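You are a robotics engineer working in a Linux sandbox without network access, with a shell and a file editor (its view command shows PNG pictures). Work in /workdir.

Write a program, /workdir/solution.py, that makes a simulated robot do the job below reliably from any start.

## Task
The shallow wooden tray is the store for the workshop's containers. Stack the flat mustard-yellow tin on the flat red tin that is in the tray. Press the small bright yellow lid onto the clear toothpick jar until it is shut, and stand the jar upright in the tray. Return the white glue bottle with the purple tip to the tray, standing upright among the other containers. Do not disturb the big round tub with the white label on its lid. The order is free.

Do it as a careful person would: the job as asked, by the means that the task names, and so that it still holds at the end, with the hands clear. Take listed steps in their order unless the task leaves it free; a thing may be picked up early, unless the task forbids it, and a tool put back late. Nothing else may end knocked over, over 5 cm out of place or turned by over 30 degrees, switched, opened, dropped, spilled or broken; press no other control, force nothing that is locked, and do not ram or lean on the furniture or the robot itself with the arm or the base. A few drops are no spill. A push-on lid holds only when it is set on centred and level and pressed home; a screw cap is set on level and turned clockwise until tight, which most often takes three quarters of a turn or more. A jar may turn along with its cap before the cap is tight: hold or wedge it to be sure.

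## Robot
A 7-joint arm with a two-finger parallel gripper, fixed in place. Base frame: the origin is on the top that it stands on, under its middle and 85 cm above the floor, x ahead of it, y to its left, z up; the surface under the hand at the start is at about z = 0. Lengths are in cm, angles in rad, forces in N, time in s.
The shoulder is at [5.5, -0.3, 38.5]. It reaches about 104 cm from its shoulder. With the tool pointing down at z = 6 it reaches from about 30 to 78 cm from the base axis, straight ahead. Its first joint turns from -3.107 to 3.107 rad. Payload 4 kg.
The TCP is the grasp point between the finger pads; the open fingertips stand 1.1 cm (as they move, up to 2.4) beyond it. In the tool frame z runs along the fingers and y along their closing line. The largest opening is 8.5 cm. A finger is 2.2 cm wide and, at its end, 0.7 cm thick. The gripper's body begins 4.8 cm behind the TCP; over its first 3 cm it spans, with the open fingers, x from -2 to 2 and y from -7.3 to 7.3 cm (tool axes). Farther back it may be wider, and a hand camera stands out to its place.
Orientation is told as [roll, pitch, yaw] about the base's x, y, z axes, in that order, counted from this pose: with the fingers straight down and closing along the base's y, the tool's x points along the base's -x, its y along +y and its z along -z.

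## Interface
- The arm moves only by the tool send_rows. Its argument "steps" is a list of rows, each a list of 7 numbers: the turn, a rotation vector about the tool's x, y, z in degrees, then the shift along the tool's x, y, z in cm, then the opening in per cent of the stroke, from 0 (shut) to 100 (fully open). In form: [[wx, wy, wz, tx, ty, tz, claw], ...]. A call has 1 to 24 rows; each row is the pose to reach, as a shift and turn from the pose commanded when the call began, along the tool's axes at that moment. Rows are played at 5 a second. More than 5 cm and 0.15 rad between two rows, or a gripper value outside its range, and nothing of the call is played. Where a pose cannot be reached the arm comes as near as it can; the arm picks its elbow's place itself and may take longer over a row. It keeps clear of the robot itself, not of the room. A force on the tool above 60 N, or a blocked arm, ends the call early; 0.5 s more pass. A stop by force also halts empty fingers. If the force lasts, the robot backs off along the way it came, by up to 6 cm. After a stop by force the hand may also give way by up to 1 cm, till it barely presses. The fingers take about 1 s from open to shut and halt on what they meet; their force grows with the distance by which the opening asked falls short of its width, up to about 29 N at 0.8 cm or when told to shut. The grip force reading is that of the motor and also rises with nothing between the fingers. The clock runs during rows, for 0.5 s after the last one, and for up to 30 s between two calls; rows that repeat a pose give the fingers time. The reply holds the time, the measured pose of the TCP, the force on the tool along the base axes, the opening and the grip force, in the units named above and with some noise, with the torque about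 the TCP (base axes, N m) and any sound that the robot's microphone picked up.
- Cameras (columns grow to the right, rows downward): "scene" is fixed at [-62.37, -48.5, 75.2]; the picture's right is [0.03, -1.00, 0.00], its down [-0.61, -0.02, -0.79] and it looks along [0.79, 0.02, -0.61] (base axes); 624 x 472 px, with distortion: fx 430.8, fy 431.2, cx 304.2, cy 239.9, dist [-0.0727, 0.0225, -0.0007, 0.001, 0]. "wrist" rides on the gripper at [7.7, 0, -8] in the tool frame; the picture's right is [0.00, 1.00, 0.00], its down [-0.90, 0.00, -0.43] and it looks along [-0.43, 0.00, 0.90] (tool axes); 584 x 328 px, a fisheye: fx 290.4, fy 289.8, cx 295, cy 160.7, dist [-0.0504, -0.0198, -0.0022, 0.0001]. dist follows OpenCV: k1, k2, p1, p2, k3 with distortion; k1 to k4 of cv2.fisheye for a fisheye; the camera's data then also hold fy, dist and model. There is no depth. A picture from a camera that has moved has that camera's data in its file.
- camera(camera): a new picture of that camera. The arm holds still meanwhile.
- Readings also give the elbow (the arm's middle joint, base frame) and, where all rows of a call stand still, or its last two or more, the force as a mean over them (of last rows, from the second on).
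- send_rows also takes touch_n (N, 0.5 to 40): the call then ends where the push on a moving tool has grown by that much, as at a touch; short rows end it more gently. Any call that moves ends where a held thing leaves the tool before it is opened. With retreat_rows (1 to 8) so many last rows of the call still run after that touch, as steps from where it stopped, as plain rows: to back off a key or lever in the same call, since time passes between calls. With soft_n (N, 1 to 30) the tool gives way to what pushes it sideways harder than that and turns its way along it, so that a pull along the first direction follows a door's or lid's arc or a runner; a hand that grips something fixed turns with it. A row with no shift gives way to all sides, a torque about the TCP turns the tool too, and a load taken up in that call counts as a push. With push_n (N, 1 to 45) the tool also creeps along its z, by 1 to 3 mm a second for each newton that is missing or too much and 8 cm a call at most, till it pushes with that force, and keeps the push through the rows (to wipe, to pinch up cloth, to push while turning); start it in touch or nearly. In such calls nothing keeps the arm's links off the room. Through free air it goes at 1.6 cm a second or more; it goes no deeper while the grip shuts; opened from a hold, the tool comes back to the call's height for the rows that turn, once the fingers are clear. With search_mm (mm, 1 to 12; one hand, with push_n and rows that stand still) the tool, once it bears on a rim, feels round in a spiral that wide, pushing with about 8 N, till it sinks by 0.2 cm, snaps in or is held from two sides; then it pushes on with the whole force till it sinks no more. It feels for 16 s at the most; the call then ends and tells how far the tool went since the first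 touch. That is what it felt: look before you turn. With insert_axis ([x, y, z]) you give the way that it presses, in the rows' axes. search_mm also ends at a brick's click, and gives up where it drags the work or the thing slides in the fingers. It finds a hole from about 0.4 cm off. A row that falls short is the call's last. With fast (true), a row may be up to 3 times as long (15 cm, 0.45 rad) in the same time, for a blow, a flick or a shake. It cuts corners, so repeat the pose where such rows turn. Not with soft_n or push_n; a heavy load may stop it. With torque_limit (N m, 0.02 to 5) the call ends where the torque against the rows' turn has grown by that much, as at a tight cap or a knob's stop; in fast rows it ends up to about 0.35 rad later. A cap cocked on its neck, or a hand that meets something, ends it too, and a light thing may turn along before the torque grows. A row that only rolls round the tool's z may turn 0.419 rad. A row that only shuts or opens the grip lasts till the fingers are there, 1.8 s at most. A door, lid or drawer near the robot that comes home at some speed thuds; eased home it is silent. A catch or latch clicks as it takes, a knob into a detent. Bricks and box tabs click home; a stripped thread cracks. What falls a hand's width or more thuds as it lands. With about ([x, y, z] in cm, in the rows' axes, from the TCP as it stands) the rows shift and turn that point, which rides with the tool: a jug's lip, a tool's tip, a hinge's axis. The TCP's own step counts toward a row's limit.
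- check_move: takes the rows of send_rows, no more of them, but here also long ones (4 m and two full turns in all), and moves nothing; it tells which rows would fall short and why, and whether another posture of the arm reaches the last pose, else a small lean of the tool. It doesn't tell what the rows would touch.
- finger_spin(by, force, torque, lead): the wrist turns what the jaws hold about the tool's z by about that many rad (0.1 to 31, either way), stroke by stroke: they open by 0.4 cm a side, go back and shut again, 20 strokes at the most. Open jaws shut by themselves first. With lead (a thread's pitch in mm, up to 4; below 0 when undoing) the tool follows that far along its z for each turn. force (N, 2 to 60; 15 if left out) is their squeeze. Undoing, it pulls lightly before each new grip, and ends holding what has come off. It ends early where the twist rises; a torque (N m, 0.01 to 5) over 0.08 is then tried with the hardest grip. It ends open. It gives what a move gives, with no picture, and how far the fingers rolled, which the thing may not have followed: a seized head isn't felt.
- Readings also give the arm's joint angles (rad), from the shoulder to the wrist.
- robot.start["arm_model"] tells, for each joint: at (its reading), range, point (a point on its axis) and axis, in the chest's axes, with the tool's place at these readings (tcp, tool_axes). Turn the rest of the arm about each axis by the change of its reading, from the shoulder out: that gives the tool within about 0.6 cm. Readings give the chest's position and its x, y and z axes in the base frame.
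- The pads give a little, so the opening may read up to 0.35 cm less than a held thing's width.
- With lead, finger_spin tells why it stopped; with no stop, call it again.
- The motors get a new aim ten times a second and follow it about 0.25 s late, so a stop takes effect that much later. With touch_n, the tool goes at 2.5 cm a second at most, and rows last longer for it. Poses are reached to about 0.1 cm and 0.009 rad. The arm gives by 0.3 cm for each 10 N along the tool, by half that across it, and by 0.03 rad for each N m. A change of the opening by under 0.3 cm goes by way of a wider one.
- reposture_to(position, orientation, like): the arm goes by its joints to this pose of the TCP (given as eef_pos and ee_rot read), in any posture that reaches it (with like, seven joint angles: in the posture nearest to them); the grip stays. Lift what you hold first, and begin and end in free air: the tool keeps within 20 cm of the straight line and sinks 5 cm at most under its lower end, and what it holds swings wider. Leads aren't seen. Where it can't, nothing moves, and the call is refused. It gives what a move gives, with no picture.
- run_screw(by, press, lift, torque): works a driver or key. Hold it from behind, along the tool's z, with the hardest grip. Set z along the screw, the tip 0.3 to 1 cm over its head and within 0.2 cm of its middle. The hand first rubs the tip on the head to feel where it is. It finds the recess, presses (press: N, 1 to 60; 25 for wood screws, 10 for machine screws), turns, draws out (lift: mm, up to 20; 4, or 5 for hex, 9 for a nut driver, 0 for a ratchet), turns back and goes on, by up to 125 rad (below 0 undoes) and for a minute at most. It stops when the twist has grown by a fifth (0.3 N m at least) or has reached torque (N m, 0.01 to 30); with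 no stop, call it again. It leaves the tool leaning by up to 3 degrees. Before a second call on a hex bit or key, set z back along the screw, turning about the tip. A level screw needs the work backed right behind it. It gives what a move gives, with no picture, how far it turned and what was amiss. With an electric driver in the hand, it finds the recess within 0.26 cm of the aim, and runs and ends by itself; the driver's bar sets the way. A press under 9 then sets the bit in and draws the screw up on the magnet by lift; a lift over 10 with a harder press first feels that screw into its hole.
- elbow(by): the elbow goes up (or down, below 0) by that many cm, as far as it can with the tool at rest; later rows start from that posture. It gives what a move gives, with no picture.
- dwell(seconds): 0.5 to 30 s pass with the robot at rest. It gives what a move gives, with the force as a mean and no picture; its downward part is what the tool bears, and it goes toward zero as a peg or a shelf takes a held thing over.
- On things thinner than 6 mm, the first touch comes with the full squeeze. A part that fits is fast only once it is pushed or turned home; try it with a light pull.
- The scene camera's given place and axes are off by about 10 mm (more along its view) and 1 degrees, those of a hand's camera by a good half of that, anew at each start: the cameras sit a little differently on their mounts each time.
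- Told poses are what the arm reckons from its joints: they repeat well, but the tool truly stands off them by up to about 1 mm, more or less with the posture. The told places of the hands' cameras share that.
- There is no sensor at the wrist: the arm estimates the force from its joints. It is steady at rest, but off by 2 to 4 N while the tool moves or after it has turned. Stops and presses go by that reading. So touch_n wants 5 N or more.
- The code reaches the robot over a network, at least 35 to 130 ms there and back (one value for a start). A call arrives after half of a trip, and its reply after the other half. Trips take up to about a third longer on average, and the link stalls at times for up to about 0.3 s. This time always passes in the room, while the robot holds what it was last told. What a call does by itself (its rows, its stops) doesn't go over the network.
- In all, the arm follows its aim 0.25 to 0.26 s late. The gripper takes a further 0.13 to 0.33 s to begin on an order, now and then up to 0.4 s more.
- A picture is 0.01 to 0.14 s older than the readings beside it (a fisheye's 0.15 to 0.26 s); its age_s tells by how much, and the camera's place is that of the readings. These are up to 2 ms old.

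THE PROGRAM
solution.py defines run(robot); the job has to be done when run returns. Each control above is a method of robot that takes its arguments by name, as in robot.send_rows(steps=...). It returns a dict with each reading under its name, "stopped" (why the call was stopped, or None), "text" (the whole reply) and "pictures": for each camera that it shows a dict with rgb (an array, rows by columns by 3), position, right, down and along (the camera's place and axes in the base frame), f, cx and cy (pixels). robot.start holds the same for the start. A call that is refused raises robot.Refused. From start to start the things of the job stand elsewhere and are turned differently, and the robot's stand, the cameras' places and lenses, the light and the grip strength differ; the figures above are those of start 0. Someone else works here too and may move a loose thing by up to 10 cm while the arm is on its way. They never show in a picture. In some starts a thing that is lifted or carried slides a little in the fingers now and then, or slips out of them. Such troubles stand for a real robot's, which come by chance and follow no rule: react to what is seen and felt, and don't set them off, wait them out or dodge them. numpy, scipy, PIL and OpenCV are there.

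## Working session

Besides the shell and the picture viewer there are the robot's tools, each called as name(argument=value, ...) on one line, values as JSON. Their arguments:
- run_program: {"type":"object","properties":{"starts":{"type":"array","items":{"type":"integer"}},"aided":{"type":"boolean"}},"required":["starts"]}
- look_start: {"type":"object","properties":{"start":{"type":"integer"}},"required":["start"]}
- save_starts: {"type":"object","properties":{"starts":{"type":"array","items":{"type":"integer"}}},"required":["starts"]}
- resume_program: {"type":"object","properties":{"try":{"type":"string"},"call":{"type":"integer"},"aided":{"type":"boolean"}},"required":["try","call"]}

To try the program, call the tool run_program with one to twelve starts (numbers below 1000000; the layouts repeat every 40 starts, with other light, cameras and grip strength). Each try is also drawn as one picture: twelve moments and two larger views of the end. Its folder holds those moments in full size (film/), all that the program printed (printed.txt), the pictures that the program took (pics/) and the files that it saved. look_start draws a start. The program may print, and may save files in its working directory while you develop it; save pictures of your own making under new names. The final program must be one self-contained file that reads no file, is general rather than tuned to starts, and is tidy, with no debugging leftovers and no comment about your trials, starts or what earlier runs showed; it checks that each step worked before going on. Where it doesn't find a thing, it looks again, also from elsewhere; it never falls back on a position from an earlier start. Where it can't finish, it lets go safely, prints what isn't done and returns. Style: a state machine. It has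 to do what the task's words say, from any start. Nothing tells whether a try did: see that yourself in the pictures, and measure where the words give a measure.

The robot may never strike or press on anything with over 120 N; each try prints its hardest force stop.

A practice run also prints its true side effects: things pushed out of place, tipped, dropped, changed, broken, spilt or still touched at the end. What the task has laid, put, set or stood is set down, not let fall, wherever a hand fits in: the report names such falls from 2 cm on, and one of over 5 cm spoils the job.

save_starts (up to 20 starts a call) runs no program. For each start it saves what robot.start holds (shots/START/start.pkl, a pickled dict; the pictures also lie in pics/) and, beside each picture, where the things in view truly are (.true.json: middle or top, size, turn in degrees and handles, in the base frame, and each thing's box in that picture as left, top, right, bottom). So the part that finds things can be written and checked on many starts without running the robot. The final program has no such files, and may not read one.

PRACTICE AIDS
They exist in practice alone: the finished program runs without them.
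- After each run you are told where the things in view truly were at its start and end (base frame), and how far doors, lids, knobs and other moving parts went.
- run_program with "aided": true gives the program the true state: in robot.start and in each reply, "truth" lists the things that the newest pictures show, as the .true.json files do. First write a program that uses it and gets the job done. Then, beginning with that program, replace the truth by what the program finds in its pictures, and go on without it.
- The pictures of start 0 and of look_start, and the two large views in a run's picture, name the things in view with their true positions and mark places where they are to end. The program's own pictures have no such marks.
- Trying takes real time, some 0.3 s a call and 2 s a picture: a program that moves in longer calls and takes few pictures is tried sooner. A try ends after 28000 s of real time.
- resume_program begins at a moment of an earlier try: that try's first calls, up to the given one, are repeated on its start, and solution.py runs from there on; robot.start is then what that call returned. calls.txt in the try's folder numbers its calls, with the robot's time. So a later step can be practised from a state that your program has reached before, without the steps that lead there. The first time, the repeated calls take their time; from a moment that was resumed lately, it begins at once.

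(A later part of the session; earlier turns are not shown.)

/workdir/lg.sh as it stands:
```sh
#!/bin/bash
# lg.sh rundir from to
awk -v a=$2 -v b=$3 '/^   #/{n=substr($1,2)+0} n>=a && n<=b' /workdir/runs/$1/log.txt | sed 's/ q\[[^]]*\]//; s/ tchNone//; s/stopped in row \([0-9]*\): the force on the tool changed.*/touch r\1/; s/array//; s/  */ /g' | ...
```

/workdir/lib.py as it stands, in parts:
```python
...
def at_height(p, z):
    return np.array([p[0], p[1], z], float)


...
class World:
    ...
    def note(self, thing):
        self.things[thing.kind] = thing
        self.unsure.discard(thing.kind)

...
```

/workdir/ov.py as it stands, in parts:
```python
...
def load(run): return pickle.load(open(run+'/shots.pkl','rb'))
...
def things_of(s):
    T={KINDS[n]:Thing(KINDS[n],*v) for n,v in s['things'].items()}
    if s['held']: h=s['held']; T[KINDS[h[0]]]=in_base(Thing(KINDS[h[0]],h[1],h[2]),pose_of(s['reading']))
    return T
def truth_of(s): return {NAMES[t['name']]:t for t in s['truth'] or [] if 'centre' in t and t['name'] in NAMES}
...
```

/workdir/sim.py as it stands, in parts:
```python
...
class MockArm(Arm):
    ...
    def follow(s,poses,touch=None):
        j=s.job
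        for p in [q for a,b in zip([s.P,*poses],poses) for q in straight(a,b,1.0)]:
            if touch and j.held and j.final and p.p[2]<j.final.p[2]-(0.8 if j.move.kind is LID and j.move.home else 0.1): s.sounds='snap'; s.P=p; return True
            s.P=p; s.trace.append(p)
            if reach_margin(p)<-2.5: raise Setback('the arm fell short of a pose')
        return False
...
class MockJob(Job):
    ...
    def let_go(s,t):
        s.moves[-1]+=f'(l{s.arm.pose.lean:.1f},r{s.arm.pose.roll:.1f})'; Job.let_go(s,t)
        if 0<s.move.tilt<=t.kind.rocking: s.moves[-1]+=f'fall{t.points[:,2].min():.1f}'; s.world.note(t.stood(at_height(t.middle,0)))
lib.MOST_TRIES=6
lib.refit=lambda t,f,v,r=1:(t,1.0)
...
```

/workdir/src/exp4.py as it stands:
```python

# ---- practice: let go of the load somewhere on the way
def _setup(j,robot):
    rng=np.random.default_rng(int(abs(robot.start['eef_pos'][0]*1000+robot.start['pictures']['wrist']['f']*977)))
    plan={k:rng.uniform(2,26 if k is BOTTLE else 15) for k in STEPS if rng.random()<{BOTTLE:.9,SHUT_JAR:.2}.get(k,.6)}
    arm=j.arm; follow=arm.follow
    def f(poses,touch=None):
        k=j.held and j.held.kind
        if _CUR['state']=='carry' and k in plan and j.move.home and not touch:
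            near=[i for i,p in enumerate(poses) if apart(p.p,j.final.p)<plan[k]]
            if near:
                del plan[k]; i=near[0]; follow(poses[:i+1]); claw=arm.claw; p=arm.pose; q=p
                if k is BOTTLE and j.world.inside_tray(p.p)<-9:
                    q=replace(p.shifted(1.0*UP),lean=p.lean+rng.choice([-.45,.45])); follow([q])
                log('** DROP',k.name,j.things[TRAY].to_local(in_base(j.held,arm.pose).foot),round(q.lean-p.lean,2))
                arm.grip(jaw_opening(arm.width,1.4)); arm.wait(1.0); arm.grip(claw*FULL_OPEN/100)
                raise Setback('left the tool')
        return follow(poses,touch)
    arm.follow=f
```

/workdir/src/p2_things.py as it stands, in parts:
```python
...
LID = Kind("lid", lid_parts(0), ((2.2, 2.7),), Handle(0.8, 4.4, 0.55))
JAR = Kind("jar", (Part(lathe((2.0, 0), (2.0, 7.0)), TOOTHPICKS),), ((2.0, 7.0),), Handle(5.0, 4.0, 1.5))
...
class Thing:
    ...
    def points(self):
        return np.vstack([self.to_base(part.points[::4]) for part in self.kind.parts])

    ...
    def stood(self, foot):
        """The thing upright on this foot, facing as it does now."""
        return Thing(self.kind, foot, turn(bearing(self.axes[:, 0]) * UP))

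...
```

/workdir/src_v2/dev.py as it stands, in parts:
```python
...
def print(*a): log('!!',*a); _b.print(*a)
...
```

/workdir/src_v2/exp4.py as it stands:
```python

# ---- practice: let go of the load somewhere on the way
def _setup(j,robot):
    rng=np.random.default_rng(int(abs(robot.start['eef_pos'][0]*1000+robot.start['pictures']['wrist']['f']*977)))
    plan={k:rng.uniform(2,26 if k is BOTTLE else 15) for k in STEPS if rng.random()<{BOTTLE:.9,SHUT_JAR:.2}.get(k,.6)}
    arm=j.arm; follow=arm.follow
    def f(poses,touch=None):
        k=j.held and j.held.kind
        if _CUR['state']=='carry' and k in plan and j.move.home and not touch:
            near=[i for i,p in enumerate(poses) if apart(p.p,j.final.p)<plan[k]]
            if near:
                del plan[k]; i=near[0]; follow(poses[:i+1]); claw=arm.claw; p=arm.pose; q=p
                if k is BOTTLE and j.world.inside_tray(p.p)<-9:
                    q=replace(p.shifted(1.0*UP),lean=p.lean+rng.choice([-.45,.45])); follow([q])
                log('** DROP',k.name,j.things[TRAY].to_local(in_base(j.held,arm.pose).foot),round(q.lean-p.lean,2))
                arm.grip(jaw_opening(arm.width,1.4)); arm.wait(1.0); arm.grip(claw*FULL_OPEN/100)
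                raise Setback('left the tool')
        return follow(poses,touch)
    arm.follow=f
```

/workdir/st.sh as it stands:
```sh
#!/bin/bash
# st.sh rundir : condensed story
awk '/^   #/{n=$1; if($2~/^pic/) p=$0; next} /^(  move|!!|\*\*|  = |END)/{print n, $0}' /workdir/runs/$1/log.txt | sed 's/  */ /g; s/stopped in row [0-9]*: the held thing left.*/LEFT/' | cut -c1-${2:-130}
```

```bash
cd /workdir && ./st.sh 024_start126 | tail -n +5; ./st.sh 024_start127 | tail -n +5; for r in 126 127; do for n in $(grep -n "^ROCK" runs/024_start$r/log.txt | cut -d: -f1); do sed -n "$((n-1)),$((n+9))p" runs/024_start$r/log.txt | sed 's/ q\[[^]]*\]//' | cut -c1-150; done; done
```

```text
#33 !! carry: left the tool
#41 = lid [ 19.43 -61.63 0. ] tilt0.00 err[0.03 0.07]
#62 move lid h0.8 w4.4 o6.6 l-0.1 r-0.17 -> [ 20.92 -27.88 7. ] tilt0.0 homeTrue
#71 = lid [ 19.42 -61.73 0. ] tilt0.00 err[ 0.02 -0.03]
#85 = jar [ 20.97 -27.87 0. ] tilt0.00 err[-0.03 0.13]
#94 = shut jar [ 20.95 -27.81 0. ] tilt0.00 err[-0.05 0.09]
#101 END [] 8 s cpu 176 s
#36 !! carry: left the tool
#44 = lid [ 60.61 -37.35 2.7 ] tilt3.14 err[-0.09 -0.15]
#50 move lid h0.8 w4.4 o6.6 l-0.9 r-1.73 -> [ 66.24 -44.55 0. ] tilt1.1 homeFalse
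#59 = lid [ 60.61 -37.35 2.7 ] tilt3.14 err[-0.09 -0.15]
#64 ** true slide lid [0.87 0.01 1.49] tilt 129
#66 ** true slide lid [0.97 0.03 1.47] tilt 129
#66 !! The lid has slid by 0.2 cm in the fingers.
#66 = jar [31.06 -8.47 0. ] tilt0.00 err[-0.04 0.03]
#68 ** true slide lid [ 0.98 -0.01 1.53] tilt 115
#70 ** true slide lid [0.94 0.05 1.5 ] tilt 65
#70 = jar [31.06 -8.47 0. ] tilt0.00 err[-0.04 0.03]
#72 ** true slide lid [0.94 0.05 1.52] tilt 65
#80 = lid [ 64.19 -42.65 0. ] tilt0.00 err[-0.11 -0.05]
#80 move lid h0.8 w4.4 o6.6 l0.0 r-1.05 -> [31.06 -8.47 7. ] tilt0.0 homeTrue
#89 = lid [ 64.2 -42.74 0. ] tilt0.00 err[-0.1 -0.14]
#108 = jar [31. -8.61 0. ] tilt0.00 err[-0.1 -0.11]
#112 !! press: the lid does not go onto the jar
#114 ** moved jar [31.1, -8.5, 3.5] [30.6, -8.8, 3.5] 0
#116 = jar [31. -8.61 0. ] tilt0.00 err[0.4 0.19]
#124 = lid [48. -6.58 0. ] tilt0.00 err[-0.1 -0.18]
#124 move lid h0.8 w4.4 o6.6 l0.0 r-0.35 -> [31. -8.61 7. ] tilt0.0 homeTrue
#134 = lid [48.04 -6.6 0. ] tilt0.00 err[-0.06 -0.2 ]
#144 = jar [30.52 -8.88 0. ] tilt0.00 err[-0.08 -0.08]
#154 = shut jar [30.37 -8.71 0. ] tilt0.00 err[-0.13 -0.11]
#161 END [] 12 s cpu 295 s
** true slide lid [0.94 0.05 1.52] tilt 65
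ROCK lid
   #73 t138 n12 tch28.0 p[ 63.12 -42.22   2.69] l0.83 r-0.00 F[-2.4, -0.4, 5.5] w4.37 f31  
   #74 pic26 [64.8, -43.5, 2.3] tilt 30
   #75 t141 n3 tchNone p[ 63.1  -42.19   2.69] l0.83 r-0.00 F[-0.1, 0.6, 1.4] w6.63 f0  
   #76 t142 n5 tchNone p[ 63.21 -42.14   5.96] l0.83 r0.00 F[-0.8, -1.2, -1.6] w6.63 f0  
INSPECT lid
   #77 t146 n14 tchNone p[ 63.49 -42.43  16.47] l0.10 r0.00 F[-1.5, 0.5, 2.9] w6.63 f0  
   #78 pic27 [64.3, -42.6, 1.4] tilt 0
   #79 t151 n19 tchNone p[ 65.07 -40.93  12.73] l0.10 r-1.12 F[-1.8, 1.1, 2.6] w6.63 f0  
   #80 pic28 [64.3, -42.6, 1.4] tilt 0
```

```bash
cd /workdir && ./lg.sh 024_start127 84 116 | grep -v "rec "; python - <<'E'
from ov import *
S=load('runs/024_start127')
for i,s in enumerate(S):
    T=truth_of(s)
    if s['held'] and s['held'][0]=='lid' and LID in T and 29<i<45: 
        t=things_of(s); print(i,s['state'],T[LID]['centre'],T[LID]['tilt'],'held err',t[LID].middle-T[LID]['centre'],'jar',JAR in T and t[JAR].middle-T[JAR]['centre'],s['held'][1])
print(S[-1]['mount'])
E
```

```text
 #84 t156 n6 p[ 64.72 -37.62 7.68] l0.00 r-1.11 F[-1.4, 1.8, -0.1] w6.63 f0 
 #85 pic30 [64.3, -42.6, 1.4] tilt 0
 #86 t158 n6 p[ 64.2 -42.77 5.97] l-0.00 r-1.05 F[0.0, -0.8, 0.5] w6.63 f0 
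 #87 pic31 [64.3, -42.6, 1.4] tilt 0
 #88 t160 n3 p[ 64.21 -42.77 5.98] l-0.00 r-1.05 F[-0.2, -1.8, 0.2] w6.63 f0 
 #89 t162 n7 tch8.0 p[ 64.24 -42.74 2.51] l-0.00 r-1.05 F[-2.3, 1.2, -0.3] w6.63 f0 
 = lid [ 64.2 -42.74 0. ] tilt0.00 err[-0.1 -0.14]
GRASP lid
 #90 pic32 [64.3, -42.6, 1.4] tilt 0
 #91 t164 n3 p[ 64.24 -42.74 2.54] l0.01 r-1.05 F[-1.8, 2.2, 0.3] w4.32 f30 
 #93 pic33 [64.3, -42.6, 1.4] tilt 0
 #94 t167 n6 p[ 64.25 -42.7 4.57] l0.01 r-1.05 F[-0.1, 0.4, 0.7] w4.32 f31 
CARRY lid
 #95 t170 n12 p[ 63.55 -25.52 4.56] l0.01 r-0.79 F[0.0, 1.9, 2.5] w4.32 f31 
 #96 t172 ELBOW 1.7 [43.79 -9.6 54.29]->[ 41.39 -15.21 55.41] p[ 63.49 -25.54 4.49] 
 #97 t173 n3 p[ 63.06 -24.28 4.58] l0.00 r-0.77 F[-0.1, 1.2, 1.6] w4.32 f31 
 #98 pic34 [63.0, -24.1, 3.4] tilt 1
 #99 t176 n12 p[ 53.66 -14.45 4.54] l0.00 r-0.49 F[-0.7, -0.1, 0.3] w4.32 f31 
 #100 t178 n3 p[ 52.91 -13.76 4.44] l0.01 r-0.46 F[-1.8, 1.4, -0.1] w4.32 f31 
 #101 pic35 [52.8, -13.6, 3.3] tilt 0
 #102 t181 n12 p[40.75 -6.68 7.78] l0.00 r-0.18 F[0.4, 2.9, 0.0] w4.32 f30 
 #103 t182 n2 p[40.78 -6.67 7.74] l0.00 r-0.18 F[-0.4, 3.4, -0.6] w4.32 f31 
 #104 pic36 [40.6, -6.6, 6.5] tilt 0
 #105 t185 n12 p[27.57 -7.26 17.38] l0.01 r0.00 F[2.0, 1.7, 1.5] w4.32 f30 
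 #106 t186 n2 p[27.6 -7.27 17.48] l0.01 r-0.01 F[0.2, 1.9, 0.9] w4.32 f30 
 #107 pic37 [27.4, -7.2, 16.3] tilt 0
 #108 t188 n7 p[30.96 -8.63 12.25] l0.01 r0.00 F[-1.6, 2.3, 2.1] w4.32 f31 
 = jar [31. -8.61 0. ] tilt0.00 err[-0.1 -0.11]
PRESS lid
 #109 t190 n7 p[30.99 -8.58 10.04] l0.01 r0.01 F[-0.4, 0.4, 2.4] w4.32 f31 
 #110 t193 n23 tch5.0 p[31.01 -8.63 9.57] l0.01 r0.01 F[-0.3, 2.4, 0.0] w4.32 f31 touch r10
 #111 t210 n3 tchSEARCH p[30.34 -8.86 9.48] l0.01 r0.02 F[-0.2, -1.8, 3.5] w4.32 f31 
 #112 t212 n7 p[30.91 -8.51 11.41] l0.01 r0.00 F[-0.1, -0.3, -2.9] w4.32 f30 
!! press: the lid does not go onto the jar
RECOVER lid
CARRY lid
 #113 t215 n9 p[39.48 -7.45 9.2 ] l0.01 r-0.17 F[-2.5, 1.6, -2.7] w4.32 f31 
 #114 pic38 [39.3, -7.4, 8.0] tilt 2
** moved jar [31.1, -8.5, 3.5] [30.6, -8.8, 3.5] 0
 #115 t218 n9 p[48.21 -6.6 4.5 ] l0.01 r-0.35 F[-0.8, -0.3, -1.4] w4.32 f30 
 #116 pic39 [48.0, -6.5, 3.3] tilt 2
 = jar [31. -8.61 0. ] tilt0.00 err[0.4 0.19]
SET_DOWN lid
34 carry [63.0, -24.1, 3.4] 1 held err [ 0.07 -0.19 -0.01] jar [-0.04  0.03  0.  ] [ 0.   -0.    2.54]
35 carry [52.8, -13.6, 3.3] 0 held err [ 0.13 -0.17 -0.05] jar [-0.04  0.03  0.  ] [ 0.   -0.    2.54]
36 carry [40.6, -6.6, 6.5] 0 held err [ 0.19 -0.07  0.05] jar [-0.04  0.03  0.  ] [ 0.   -0.    2.54]
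37 carry [27.4, -7.2, 16.3] 0 held err [ 0.22 -0.07 -0.01] jar [-0.04  0.03  0.  ] [ 0.   -0.    2.54]
38 carry [39.3, -7.4, 8.0] 2 held err [ 0.2  -0.05  0.01] jar [0.4  0.19 0.  ] [ 0.   -0.    2.54]
39 carry [48.0, -6.5, 3.3] 2 held err [ 0.23 -0.1   0.01] jar [0.4  0.19 0.  ] [ 0.   -0.    2.54]
[-0.01  0.   -0.01 -0.13 -0.28 -1.31]
```

```bash
cd /workdir && python - <<'E'
s=open('/workdir/sim.py').read()
s=s.replace("\n        if 0<s.move.tilt<=t.kind.rocking: s.moves[-1]+=f'fall{t.points[:,2].min():.1f}'; s.world.note(t.stood(at_height(t.middle,0)))","")
s=s.replace("if touch and j.held and j.final and","if touch and touch<28 and j.held and j.final and")
open('/workdir/sim.py','w').write(s)
E
python build.py src/dev.py src/exp4.py; (timeout 1500 python -u sim.py lid in 26 > o1.txt 2>&1 &) ; (timeout 1500 python -u sim.py tin out 26 > o2.txt 2>&1 &); ./st.sh 022_start125 | sed -n '22,70p'
```

```text
#147 move lid h0.8 w4.4 o6.6 l-0.9 r-0.51 -> [ 32.36 -16.33 0. ] tilt0.8 homeFalse
#156 = lid [42.87 -4.53 2.7 ] tilt3.14 err[0.17 0.07]
#171 !! The lid has slid by 0.5 cm in the fingers.
#171 = jar [31.13 -8.34 0. ] tilt0.00 err[0.13 0.06]
#177 = jar [31.13 -8.34 0. ] tilt0.00 err[0.13 0.06]
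#184 ** #185 t321 REPOSTURE p[ 40.38 -30.32 36.06] q[-0.74 0.4 -0.02 1.51 0.01 1.24 -0. ] 
#187 = lid [ 37.27 -13.05 2.7 ] tilt3.14 err[4.47 3.25]
#187 move lid h0.8 w4.4 o6.6 l0.0 r-0.35 -> [48.36 -6.33 0. ] tilt3.1 homeFalse
#194 = lid [ 37.27 -13.05 2.7 ] tilt3.14 err[0.17 0.05]
#203 = jar [31.13 -8.34 0. ] tilt0.00 err[0.13 0.06]
#211 = lid [48.33 -6.41 2.7 ] tilt3.14 err[0.04 0.09]
#211 move lid h0.8 w4.4 o6.6 l-0.9 r-0.68 -> [ 32.36 -16.33 0. ] tilt0.8 homeFalse
#220 = lid [48.33 -6.41 2.7 ] tilt3.14 err[0.04 0.09]
#228 !! The lid has slid by 0.7 cm in the fingers.
#228 = jar [31.13 -8.34 0. ] tilt0.00 err[0.13 0.06]
#238 = jar [31.13 -8.34 0. ] tilt0.00 err[0.13 0.06]
#245 ** #246 t433 REPOSTURE p[ 40.41 -30.3 36.02] q[-0.74 0.4 -0.02 1.51 0.01 1.24 -0.01] 
#248 = lid [36.32 -9.7 3.04] tilt2.31 err[-0.09 0.34]
#248 move lid h0.8 w4.4 o6.6 l-0.4 r-0.93 -> [ 66.36 -44.33 0. ] tilt0.8 homeFalse
#255 = lid [36.32 -9.7 3.04] tilt2.31 err[-0.09 0.34]
#268 !! The lid has slid by 0.2 cm in the fingers.
#268 = jar [31.13 -8.34 0. ] tilt0.00 err[0.13 0.06]
#270 = jar [31.13 -8.34 0. ] tilt0.00 err[0.13 0.06]
#278 = lid [ 64.73 -43.88 1.28] tilt0.77 err[ 0.07 -0.04]
#278 move lid h0.8 w4.4 o6.6 l0.1 r0.68 -> [ 60.36 -50.33 0. ] tilt0.0 homeFalse
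#287 = lid [ 64.73 -43.88 1.28] tilt0.77 err[ 0.07 -0.04]
#294 ** true slide lid [-0.03 -0.06 0.31] tilt 23
#296 ** true slide lid [-0.07 -0.03 0.28] tilt 44
#296 = jar [31.13 -8.34 0. ] tilt0.00 err[0.13 0.06]
#298 ** true slide lid [-0.03 -0.03 0.33] tilt 43
#298 !! set_down: the lid met something on the way down
#302 ** true slide lid [0.02 0.04 0.24] tilt 43
#302 = jar [31.13 -8.34 0. ] tilt0.00 err[0.13 0.06]
#304 ** true slide lid [-0. 0.05 0.3 ] tilt 43
#304 !! set_down: the lid met something on the way down
#308 ** true slide lid [0.02 0.02 0.3 ] tilt 43
#308 = jar [31.13 -8.34 0. ] tilt0.00 err[0.13 0.06]
#310 ** true slide lid [-0. 0.05 0.31] tilt 43
#310 !! set_down: the lid met something on the way down
#311 !! carry: LEFT
#321 = lid [ 77.47 -33.71 2.99] tilt2.27 err[ 0.05 -0.09]
#327 !! choose: no way is found to move the lid
#327 move bottle h14.1 w2.9 o5.1 l0.0 r-0.35 -> [ 47.46 -28.67 0.4 ] tilt0.0 homeTrue
#334 = bottle [ 39.43 -50.7 0. ] tilt0.00 err[-0.07 0.1 ]
#340 ** DROP bottle [-15.28 -13.49 2.01] 0.0
#343 !! carry: left the tool
#345 ** true slide bottle [ 0.02 -0.02 2.01] tilt 0
#345 !! The bottle has slid by 2.0 cm in the fingers.
#347 ** true slide bottle [ 0.01 -0.08 2.01] tilt 0
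```

run_program(starts=[123,125,128,129,130,131], aided=true)

```text
start 123: the program ran to its end; ended at 813 s after 454 calls; force stops 0; side effects: none; picture: runs/025_start123/film.png
truly, at the start (base frame, cm): wax tin middle [0.0, -23.0, 1.2], turned -90.0 degrees; stain tin middle [14.0, -40.5, 1.6], turned -90.0 degrees; toothpick jar middle [16.0, -23.0, 3.5], turned -90.0 degrees; parts tray top [7.0, -45.0, 0.4], turned -90.0 degrees; glue bottle middle [11.2, -89.0, 8.8], turned -51.0 degrees; wood filler tub middle [0.5, -42.5, 4.8], turned -90.0 degrees; lid middle [0.5, -42.5, 9.2], turned -90.0 degrees; wax tin lid middle [0.0, -23.0, 2.2], turned -90.0 degrees; parts tray middle [7.0, -45.0, 2.0], turned -90.0 degrees; stain tin lid middle [14.0, -40.5, 2.5], turned -90.0 degrees
truly, at the end (base frame, cm): wax tin middle [14.0, -40.6, 4.2], turned -58.0 degrees; stain tin middle [14.0, -40.5, 1.6], turned -90.0 degrees; toothpick jar middle [15.1, -49.3, 3.9], turned -105.0 degrees; parts tray top [7.0, -45.0, 0.4], turned -90.0 degrees; glue bottle middle [8.2, -49.3, 9.1], turned -39.0 degrees; wood filler tub middle [0.5, -42.5, 4.8], turned -90.0 degrees; lid middle [0.5, -42.5, 9.2], turned -90.0 degrees; toothpick jar lid middle [15.1, -49.3, 7.9], turned -1.0 degrees; wax tin lid middle [14.0, -40.6, 5.1], turned -58.0 degrees; stain tin lid middle [14.0, -40.5, 2.5], turned -90.0 degrees; parts tray middle [7.0, -45.0, 2.0], turned -90.0 degrees
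truly, parts that move: right low cupboard door turns from 0 (shut) to 108 (open) degrees: 0 at the start, 0 to 0 on the way, 0 at the end
carry: left the tool
The mustard tin has slid by 0.8 cm in the fingers.
The mustard tin has slid by 0.9 cm in the fingers.
carry: left the tool
The lid has slid by 0.3 cm in the fingers.
The lid has slid by 0.3 cm in the fingers.
The lid has slid by 0.3 cm in the fingers.
The lid has slid by 0.4 cm in the fingers.
The lid has slid by 0.3 cm in the fingers.
The lid has slid by 0.3 cm in the fingers.
The lid has slid by 0.4 cm in the fingers.
The lid has slid by 0.2 cm in the fingers.
The mustard tin stands 2 cm from where it was.
choose: no way is found to move the mustard tin
The mustard tin stands 2 cm from where it was.
carry: left the tool

start 125: the program ran to its end; ended at 519 s after 311 calls; force stops 0; side effects: none; picture: runs/025_start125/film.png
truly, at the start (base frame, cm): wax tin middle [19.8, -19.8, 1.2], turned -45.0 degrees; stain tin middle [42.1, -22.3, 1.6], turned -45.0 degrees; toothpick jar middle [31.1, -8.5, 3.5], turned -45.0 degrees; glue bottle middle [39.5, -50.8, 8.8], turned 29.0 degrees; wood filler tub middle [34.0, -33.2, 4.8], turned -45.0 degrees; lid middle [34.0, -33.2, 9.2], turned -45.0 degrees; wax tin lid middle [19.8, -19.8, 2.2], turned -45.0 degrees; parts tray middle [40.3, -30.4, 2.0], turned -45.0 degrees; stain tin lid middle [42.1, -22.3, 2.5], turned -45.0 degrees
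truly, at the end (base frame, cm): wax tin middle [42.3, -22.3, 4.2], turned 20.0 degrees; stain tin middle [42.1, -22.3, 1.6], turned -45.0 degrees; toothpick jar middle [43.5, -34.7, 3.9], turned 20.0 degrees; glue bottle middle [47.5, -28.8, 9.1], turned 83.0 degrees; wood filler tub middle [34.0, -33.2, 4.8], turned -45.0 degrees; lid middle [34.0, -33.2, 9.2], turned -45.0 degrees; toothpick jar lid middle [43.5, -34.7, 7.9], turned 25.0 degrees; wax tin lid middle [42.3, -22.3, 5.1], turned 20.0 degrees; parts tray middle [40.3, -30.4, 2.0], turned -45.0 degrees; stain tin lid middle [42.1, -22.3, 2.5], turned -45.0 degrees
truly, parts that move: left low cupboard door turns from 0 (shut) to 108 (open) degrees: 0 at the start, 0 to 0 on the way, 0 at the end
carry: left the tool
carry: the red tin is not seen where it was
The mustard tin has slid by 1.5 cm in the fingers.
carry: left the tool
The lid has slid by 0.4 cm in the fingers.
The lid has slid by 0.2 cm in the fingers.
carry: left the tool
The bottle has slid by 2.1 cm in the fingers.

start 128: the program ran to its end; ended at 507 s after 280 calls; force stops 0; side effects: pick jar tipped; pick jar was dropped, not set down; picture: runs/025_start128/film.png
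truly, at the start (base frame, cm): wax tin middle [5.0, -28.0, 1.2], turned -90.0 degrees; stain tin middle [19.0, -45.5, 1.6], turned -90.0 degrees; toothpick jar middle [21.0, -28.0, 3.5], turned -90.0 degrees; parts tray top [12.0, -50.0, 0.4], turned -90.0 degrees; glue bottle middle [7.3, -67.4, 8.8], turned 126.0 degrees; wood filler tub middle [5.5, -47.5, 4.8], turned -90.0 degrees; stain tin lid middle [19.0, -45.5, 2.5], turned -90.0 degrees; wax tin lid middle [5.0, -28.0, 2.2], turned -90.0 degrees; lid middle [5.5, -47.5, 9.2], turned -90.0 degrees; parts tray middle [12.0, -50.0, 2.0], turned -90.0 degrees
truly, at the end (base frame, cm): wax tin middle [18.5, -45.4, 4.2], turned -30.0 degrees; stain tin middle [19.0, -45.5, 1.6], turned -90.0 degrees; toothpick jar middle [22.2, -50.9, 4.0], turned -55.0 degrees; glue bottle middle [13.3, -54.2, 9.1], turned 133.0 degrees; wood filler tub middle [5.5, -47.5, 4.8], turned -90.0 degrees; lid middle [5.5, -47.5, 9.2], turned -90.0 degrees; wax tin lid middle [18.5, -45.4, 5.1], turned -30.0 degrees; toothpick jar lid middle [24.9, -49.2, 6.5], turned -21.0 degrees; parts tray middle [12.0, -50.0, 2.0], turned -90.0 degrees; toothpick middle [22.1, -49.7, 3.4], turned -90.0 degrees; toothpick middle [22.4, -50.0, 3.3], turned 144.0 degrees
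truly, parts that move: left low cupboard door turns from 0 (shut) to 108 (open) degrees: 0 at the start, 0 to 0 on the way, 0 at the end
carry: left the tool
The lid has slid by 0.4 cm in the fingers.
carry: no way is found to set the lid down
carry: left the tool
choose: no way is found to move the shut jar
carry: left the tool
The mustard tin stands 2 cm from where it was.
The mustard tin stands 2 cm from where it was.
choose: no way is found to move the shut jar
choose: no way is found to move the shut jar
Not done: the shut jar does not stand in the tray.

start 129: the program ran to its end; ended at 402 s after 238 calls; force stops 0; side effects: none; picture: runs/025_start129/film.png
truly, at the start (base frame, cm): wax tin middle [0.0, -23.0, 1.2], turned -90.0 degrees; stain tin middle [14.0, -40.5, 1.6], turned -90.0 degrees; toothpick jar middle [16.0, -23.0, 3.5], turned -90.0 degrees; parts tray top [7.0, -45.0, 0.4], turned -90.0 degrees; glue bottle middle [17.2, -78.7, 8.8], turned 142.0 degrees; wood filler tub middle [0.5, -42.5, 4.8], turned -90.0 degrees; stain tin lid middle [14.0, -40.5, 2.5], turned -90.0 degrees; toothpick middle [16.1, -21.9, 3.6], turned -11.0 degrees; toothpick middle [15.8, -22.0, 3.5], turned 98.0 degrees; lid middle [0.5, -42.5, 9.2], turned -90.0 degrees; parts tray middle [7.0, -45.0, 2.0], turned -90.0 degrees; wax tin lid middle [0.0, -23.0, 2.2], turned -90.0 degrees
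truly, at the end (base frame, cm): wax tin middle [13.6, -40.7, 4.1], turned 49.0 degrees; stain tin middle [14.0, -40.5, 1.6], turned -90.0 degrees; toothpick jar middle [15.4, -47.7, 3.9], turned -102.0 degrees; parts tray top [7.0, -45.0, 0.4], turned -90.0 degrees; glue bottle middle [8.8, -49.0, 9.1], turned 153.0 degrees; wood filler tub middle [0.5, -42.5, 4.8], turned -90.0 degrees; toothpick jar lid middle [15.4, -47.7, 7.9], turned -114.0 degrees; lid middle [0.5, -42.5, 9.2], turned -90.0 degrees; wax tin lid middle [13.6, -40.7, 5.1], turned 49.0 degrees; stain tin lid middle [14.0, -40.5, 2.5], turned -90.0 degrees; parts tray middle [7.0, -45.0, 2.0], turned -90.0 degrees
carry: left the tool
The mustard tin has slid by 0.6 cm in the fingers.
carry: left the tool
carry: left the tool
The mustard tin stands 3 cm from where it was.
The mustard tin stands 3 cm from where it was.

start 130: the program ran to its end; ended at 474 s after 260 calls; force stops 0; side effects: none; picture: runs/025_start130/film.png
truly, at the start (base frame, cm): wax tin middle [0.0, -23.0, 1.2], turned -90.0 degrees; stain tin middle [14.0, -40.5, 1.6], turned -90.0 degrees; toothpick jar middle [16.0, -23.0, 3.5], turned -90.0 degrees; parts tray top [7.0, -45.0, 0.4], turned -90.0 degrees; glue bottle middle [0.3, -62.0, 8.8], turned -49.0 degrees; wood filler tub middle [0.5, -42.5, 4.8], turned -90.0 degrees; stain tin lid middle [14.0, -40.5, 2.5], turned -90.0 degrees; toothpick middle [16.9, -23.0, 3.5], turned -152.0 degrees; toothpick middle [15.7, -23.0, 3.4], turned 130.0 degrees; toothpick middle [16.5, -21.9, 3.5], turned -27.0 degrees; toothpick middle [16.1, -21.9, 3.6], turned -11.0 degrees; toothpick middle [15.5, -22.2, 3.6], turned 114.0 degrees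; toothpick middle [15.8, -22.0, 3.5], turned 98.0 degrees; lid middle [0.5, -42.5, 9.2], turned -90.0 degrees; parts tray middle [7.0, -45.0, 2.0], turned -90.0 degrees; toothpick jar lid middle [17.0, -68.0, 1.4], turned -90.0 degrees
truly, at the end (base frame, cm): wax tin middle [13.9, -40.6, 4.2], turned -113.0 degrees; stain tin middle [14.0, -40.5, 1.6], turned -90.0 degrees; toothpick jar middle [6.3, -50.1, 3.9], turned -83.0 degrees; glue bottle middle [13.5, -48.9, 9.1], turned -110.0 degrees; wood filler tub middle [0.5, -42.5, 4.8], turned -90.0 degrees; lid middle [0.5, -42.5, 9.2], turned -90.0 degrees; toothpick jar lid middle [6.3, -50.1, 7.9], turned -61.0 degrees; wax tin lid middle [13.9, -40.6, 5.1], turned -113.0 degrees; parts tray middle [7.0, -45.0, 2.0], turned -90.0 degrees; stain tin lid middle [14.0, -40.5, 2.5], turned -90.0 degrees
carry: left the tool
The bottle has slid by 0.1 cm in the fingers.
carry: stopped in row 12: the held thing left the tool; the commanded pose is now the measured one
carry: stopped in row 11: the held thing left the tool; the commanded pose is now the measured one
The bottle has slid by 0.3 cm in the fingers.

start 131: the program ran to its end; ended at 636 s after 352 calls; force stops 0; side effects: pick jar tipped; picture: runs/025_start131/film.png
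truly, at the start (base frame, cm): wax tin middle [16.3, -23.3, 1.2], turned -45.0 degrees; stain tin middle [38.5, -25.8, 1.6], turned -45.0 degrees; toothpick jar middle [27.6, -12.0, 3.5], turned -45.0 degrees; parts tray top [36.8, -33.9, 0.4], turned -45.0 degrees; glue bottle middle [65.5, -54.4, 8.8], turned 35.0 degrees; wood filler tub middle [30.4, -36.8, 4.8], turned -45.0 degrees; toothpick middle [27.3, -12.9, 3.5], turned -77.0 degrees; stain tin lid middle [38.5, -25.8, 2.5], turned -45.0 degrees; lid middle [30.4, -36.8, 9.2], turned -45.0 degrees; wax tin lid middle [16.3, -23.3, 2.2], turned -45.0 degrees; parts tray middle [36.8, -33.9, 2.0], turned -45.0 degrees
truly, at the end (base frame, cm): wax tin middle [38.7, -25.7, 4.2], turned -99.0 degrees; stain tin middle [38.6, -25.8, 1.6], turned -45.0 degrees; toothpick jar middle [35.1, -43.0, 2.5], turned -24.0 degrees; parts tray top [36.8, -34.0, 0.4], turned -45.0 degrees; glue bottle middle [43.8, -32.4, 9.1], turned 88.0 degrees; wood filler tub middle [30.4, -36.8, 4.8], turned -45.0 degrees; lid middle [30.4, -36.8, 9.2], turned -45.0 degrees; wax tin lid middle [38.7, -25.7, 5.1], turned -99.0 degrees; stain tin lid middle [38.6, -25.8, 2.5], turned -45.0 degrees; parts tray middle [36.8, -34.0, 2.0], turned -45.0 degrees; toothpick middle [35.1, -43.4, 1.5], turned -33.0 degrees; toothpick middle [35.0, -43.3, 1.5], turned 156.0 degrees; toothpick middle [34.1, -43.0, 1.5], turned 154.0 degrees; toothpick middle [35.8, -43.6, 1.4], turned -23.0 degrees; toothpick middle [34.5, -43.1, 1.4], turned -18.0 degrees; toothpick middle [35.3, -43.4, 1.4], turned -31.0 degrees
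truly, parts that move: left low cupboard door turns from 0 (shut) to 108 (open) degrees: 0 at the start, 0 to 0 on the way, 0 at the end; right low cupboard door turns from 0 (shut) to 108 (open) degrees: 0 at the start, 0 to 0 on the way, 0 at the end
carry: left the tool
The lid has slid by 0.2 cm in the fingers.
carry: the lid needs a fresh grip
carry: left the tool
choose: no way is found to move the shut jar
carry: left the tool
choose: no way is found to move the shut jar
choose: no way is found to move the shut jar
choose: no way is found to move the shut jar
Not done: the shut jar does not stand in the tray.
```

```bash
cd /workdir && ls && wc -l src/*.py && cat o1.txt | tail -15 && cat o2.txt | tail -15
```

```text
base0.py
base1.py
build.py
data.py
e1.py
e2.py
ed.py
f1.py
geo.py
kin.py
lg.sh
lib.py
m2.py
m3.py
m4.py
m5.py
m6.py
m7.py
m8.py
mkworlds.py
mont.py
o1.txt
o2.txt
ov.py
pics
pw.py
rt.py
runs
sheet.py
shots
sim.py
sl.py
solution.py
src
src_v1
src_v2
st.sh
start0
summ.py
t1.py
t10.py
t11.py
t12.py
t13.py
t14.py
t15.py
t16.py
t17.out
t17.py
t18.py
t2.py
t3.py
t4.py
t5.py
t6.py
t7.py
t8.py
t9.py
v
w1.py
w2.py
worlds.pkl
    65 src/collect.py
    67 src/dev.py
    27 src/exp1.py
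    13 src/exp2.py
    35 src/exp3.py
    19 src/exp4.py
    18 src/exp5.py
   154 src/p1_geometry.py
   198 src/p2_things.py
   334 src/p3_vision.py
   219 src/p4_world.py
   253 src/p5_planning.py
   145 src/p6_arm.py
   515 src/p7_job.py
  2062 total
5 43 FAIL [10. -5.] tilt3.1 az-50 {'choose: no way is found to move the lid': 2}
17 58 FAIL [ 9. -6.] tilt3.1 az118 {'choose: no way is found to move the lid': 2}
['lid', 'in'] 24 / 26 cpu [ 8.2 56.4] moves 2.7
24 80 FAIL [ 1. 23.] tilt0.5 az-3 {'choose: no way is found to move the mustard t': 2}
['tin', 'out'] 25 / 26 cpu [2.2 6.1] moves 1.5
```

```bash
cd /workdir && ./st.sh 025_start129 | head -120
```

```text
#15 = tray [ 7.05 -44.95 0. ] tilt0.00 err[0.05 0.05] tub [ 0.43 -42.5 0.4 ] tilt0.00 err[-0.07 0. ] red tin [ 13.99 -40.44 0.4 ] 
#15 move mustard tin h2.1 w7.1 o8.5 l-0.1 r0.17 -> [ 13.99 -40.44 3. ] tilt0.0 homeTrue
#22 = mustard tin [ -0.02 -22.98 0. ] tilt0.00 err[-0.02 0.02]
#28 ** DROP mustard tin [ 1.68 14.71 6.76] 0.0
#31 !! carry: left the tool
#39 = mustard tin [ 13.77 -29.76 0. ] tilt0.00 err[-0.03 0.04]
#45 move mustard tin h2.1 w7.1 o8.5 l0.0 r-0.17 -> [ 13.99 -40.44 3. ] tilt0.0 homeTrue
#52 = mustard tin [ 13.73 -29.71 0. ] tilt0.00 err[-0.07 0.09]
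#59 !! The mustard tin has slid by 0.6 cm in the fingers.
#59 = red tin [ 13.99 -40.44 0.4 ] tilt0.00 err[-0.01 0.06]
#69 = red tin [ 13.87 -40.36 0.4 ] tilt0.00 err[-0.13 0.14]
#76 = mustard tin [ 13.73 -40.68 3. ] tilt0.00 err[0.13 0.02]
#76 move lid h0.8 w4.4 o6.6 l0.0 r0.70 -> [ 16.34 -22.88 7. ] tilt0.0 homeTrue
#85 = lid [ 17.11 -67.94 0. ] tilt0.00 err[0.11 0.06]
#99 ** DROP lid [13.54 17.61 9.66] 0.0
#102 !! carry: left the tool
#110 = lid [ 19.87 -24.48 0. ] tilt0.00 err[0.07 0.12]
#116 move lid h0.8 w4.4 o6.6 l-0.1 r0.52 -> [ 16.34 -22.88 7. ] tilt0.0 homeTrue
#123 = lid [ 19.84 -24.44 0. ] tilt0.00 err[0.04 0.16]
#132 = jar [ 15.97 -22.81 0. ] tilt0.00 err[0.07 0.09]
#141 = shut jar [ 16.08 -23.02 0. ] tilt0.00 err[0.08 0.08]
#141 move shut jar h6.8 w4.4 o6.6 l-0.1 r0.00 -> [ 15.57 -47.61 0.4 ] tilt0.0 homeTrue
#148 = shut jar [ 16.1 -23.01 0. ] tilt0.00 err[0.1 0.09]
#167 = shut jar [ 15.47 -47.54 0.4 ] tilt0.00 err[0.07 0.16]
#167 move bottle h14.1 w2.9 o5.1 l0.3 r0.00 -> [ 8.77 -48.84 0.4 ] tilt0.0 homeTrue
#174 = bottle [ 17.21 -78.57 0. ] tilt0.00 err[0.01 0.13]
#181 ** DROP bottle [ 7.39 -21.48 3.42] -0.45
#184 !! carry: left the tool
#195 = bottle [ 14.38 -66.91 -0. ] tilt0.00 err[0.08 0.09]
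#201 move bottle h14.1 w2.9 o5.1 l0.0 r0.00 -> [ 8.77 -48.84 0.4 ] tilt0.0 homeTrue
#204 !! The mustard tin stands 3 cm from where it was.
#204 = bottle [ 14.38 -66.91 -0. ] tilt0.00 err[0.08 0.09]
#204 move bottle h14.1 w2.9 o5.1 l0.0 r0.00 -> [ 8.77 -48.84 0.4 ] tilt0.0 homeTrue
#211 = bottle [ 14.32 -66.91 0. ] tilt0.00 err[0.02 0.09]
#227 !! The mustard tin stands 3 cm from where it was.
#227 = bottle [ 8.87 -48.98 0.4 ] tilt0.00 err[0.07 0.02]
#238 END [] 18 s cpu 402 s
```

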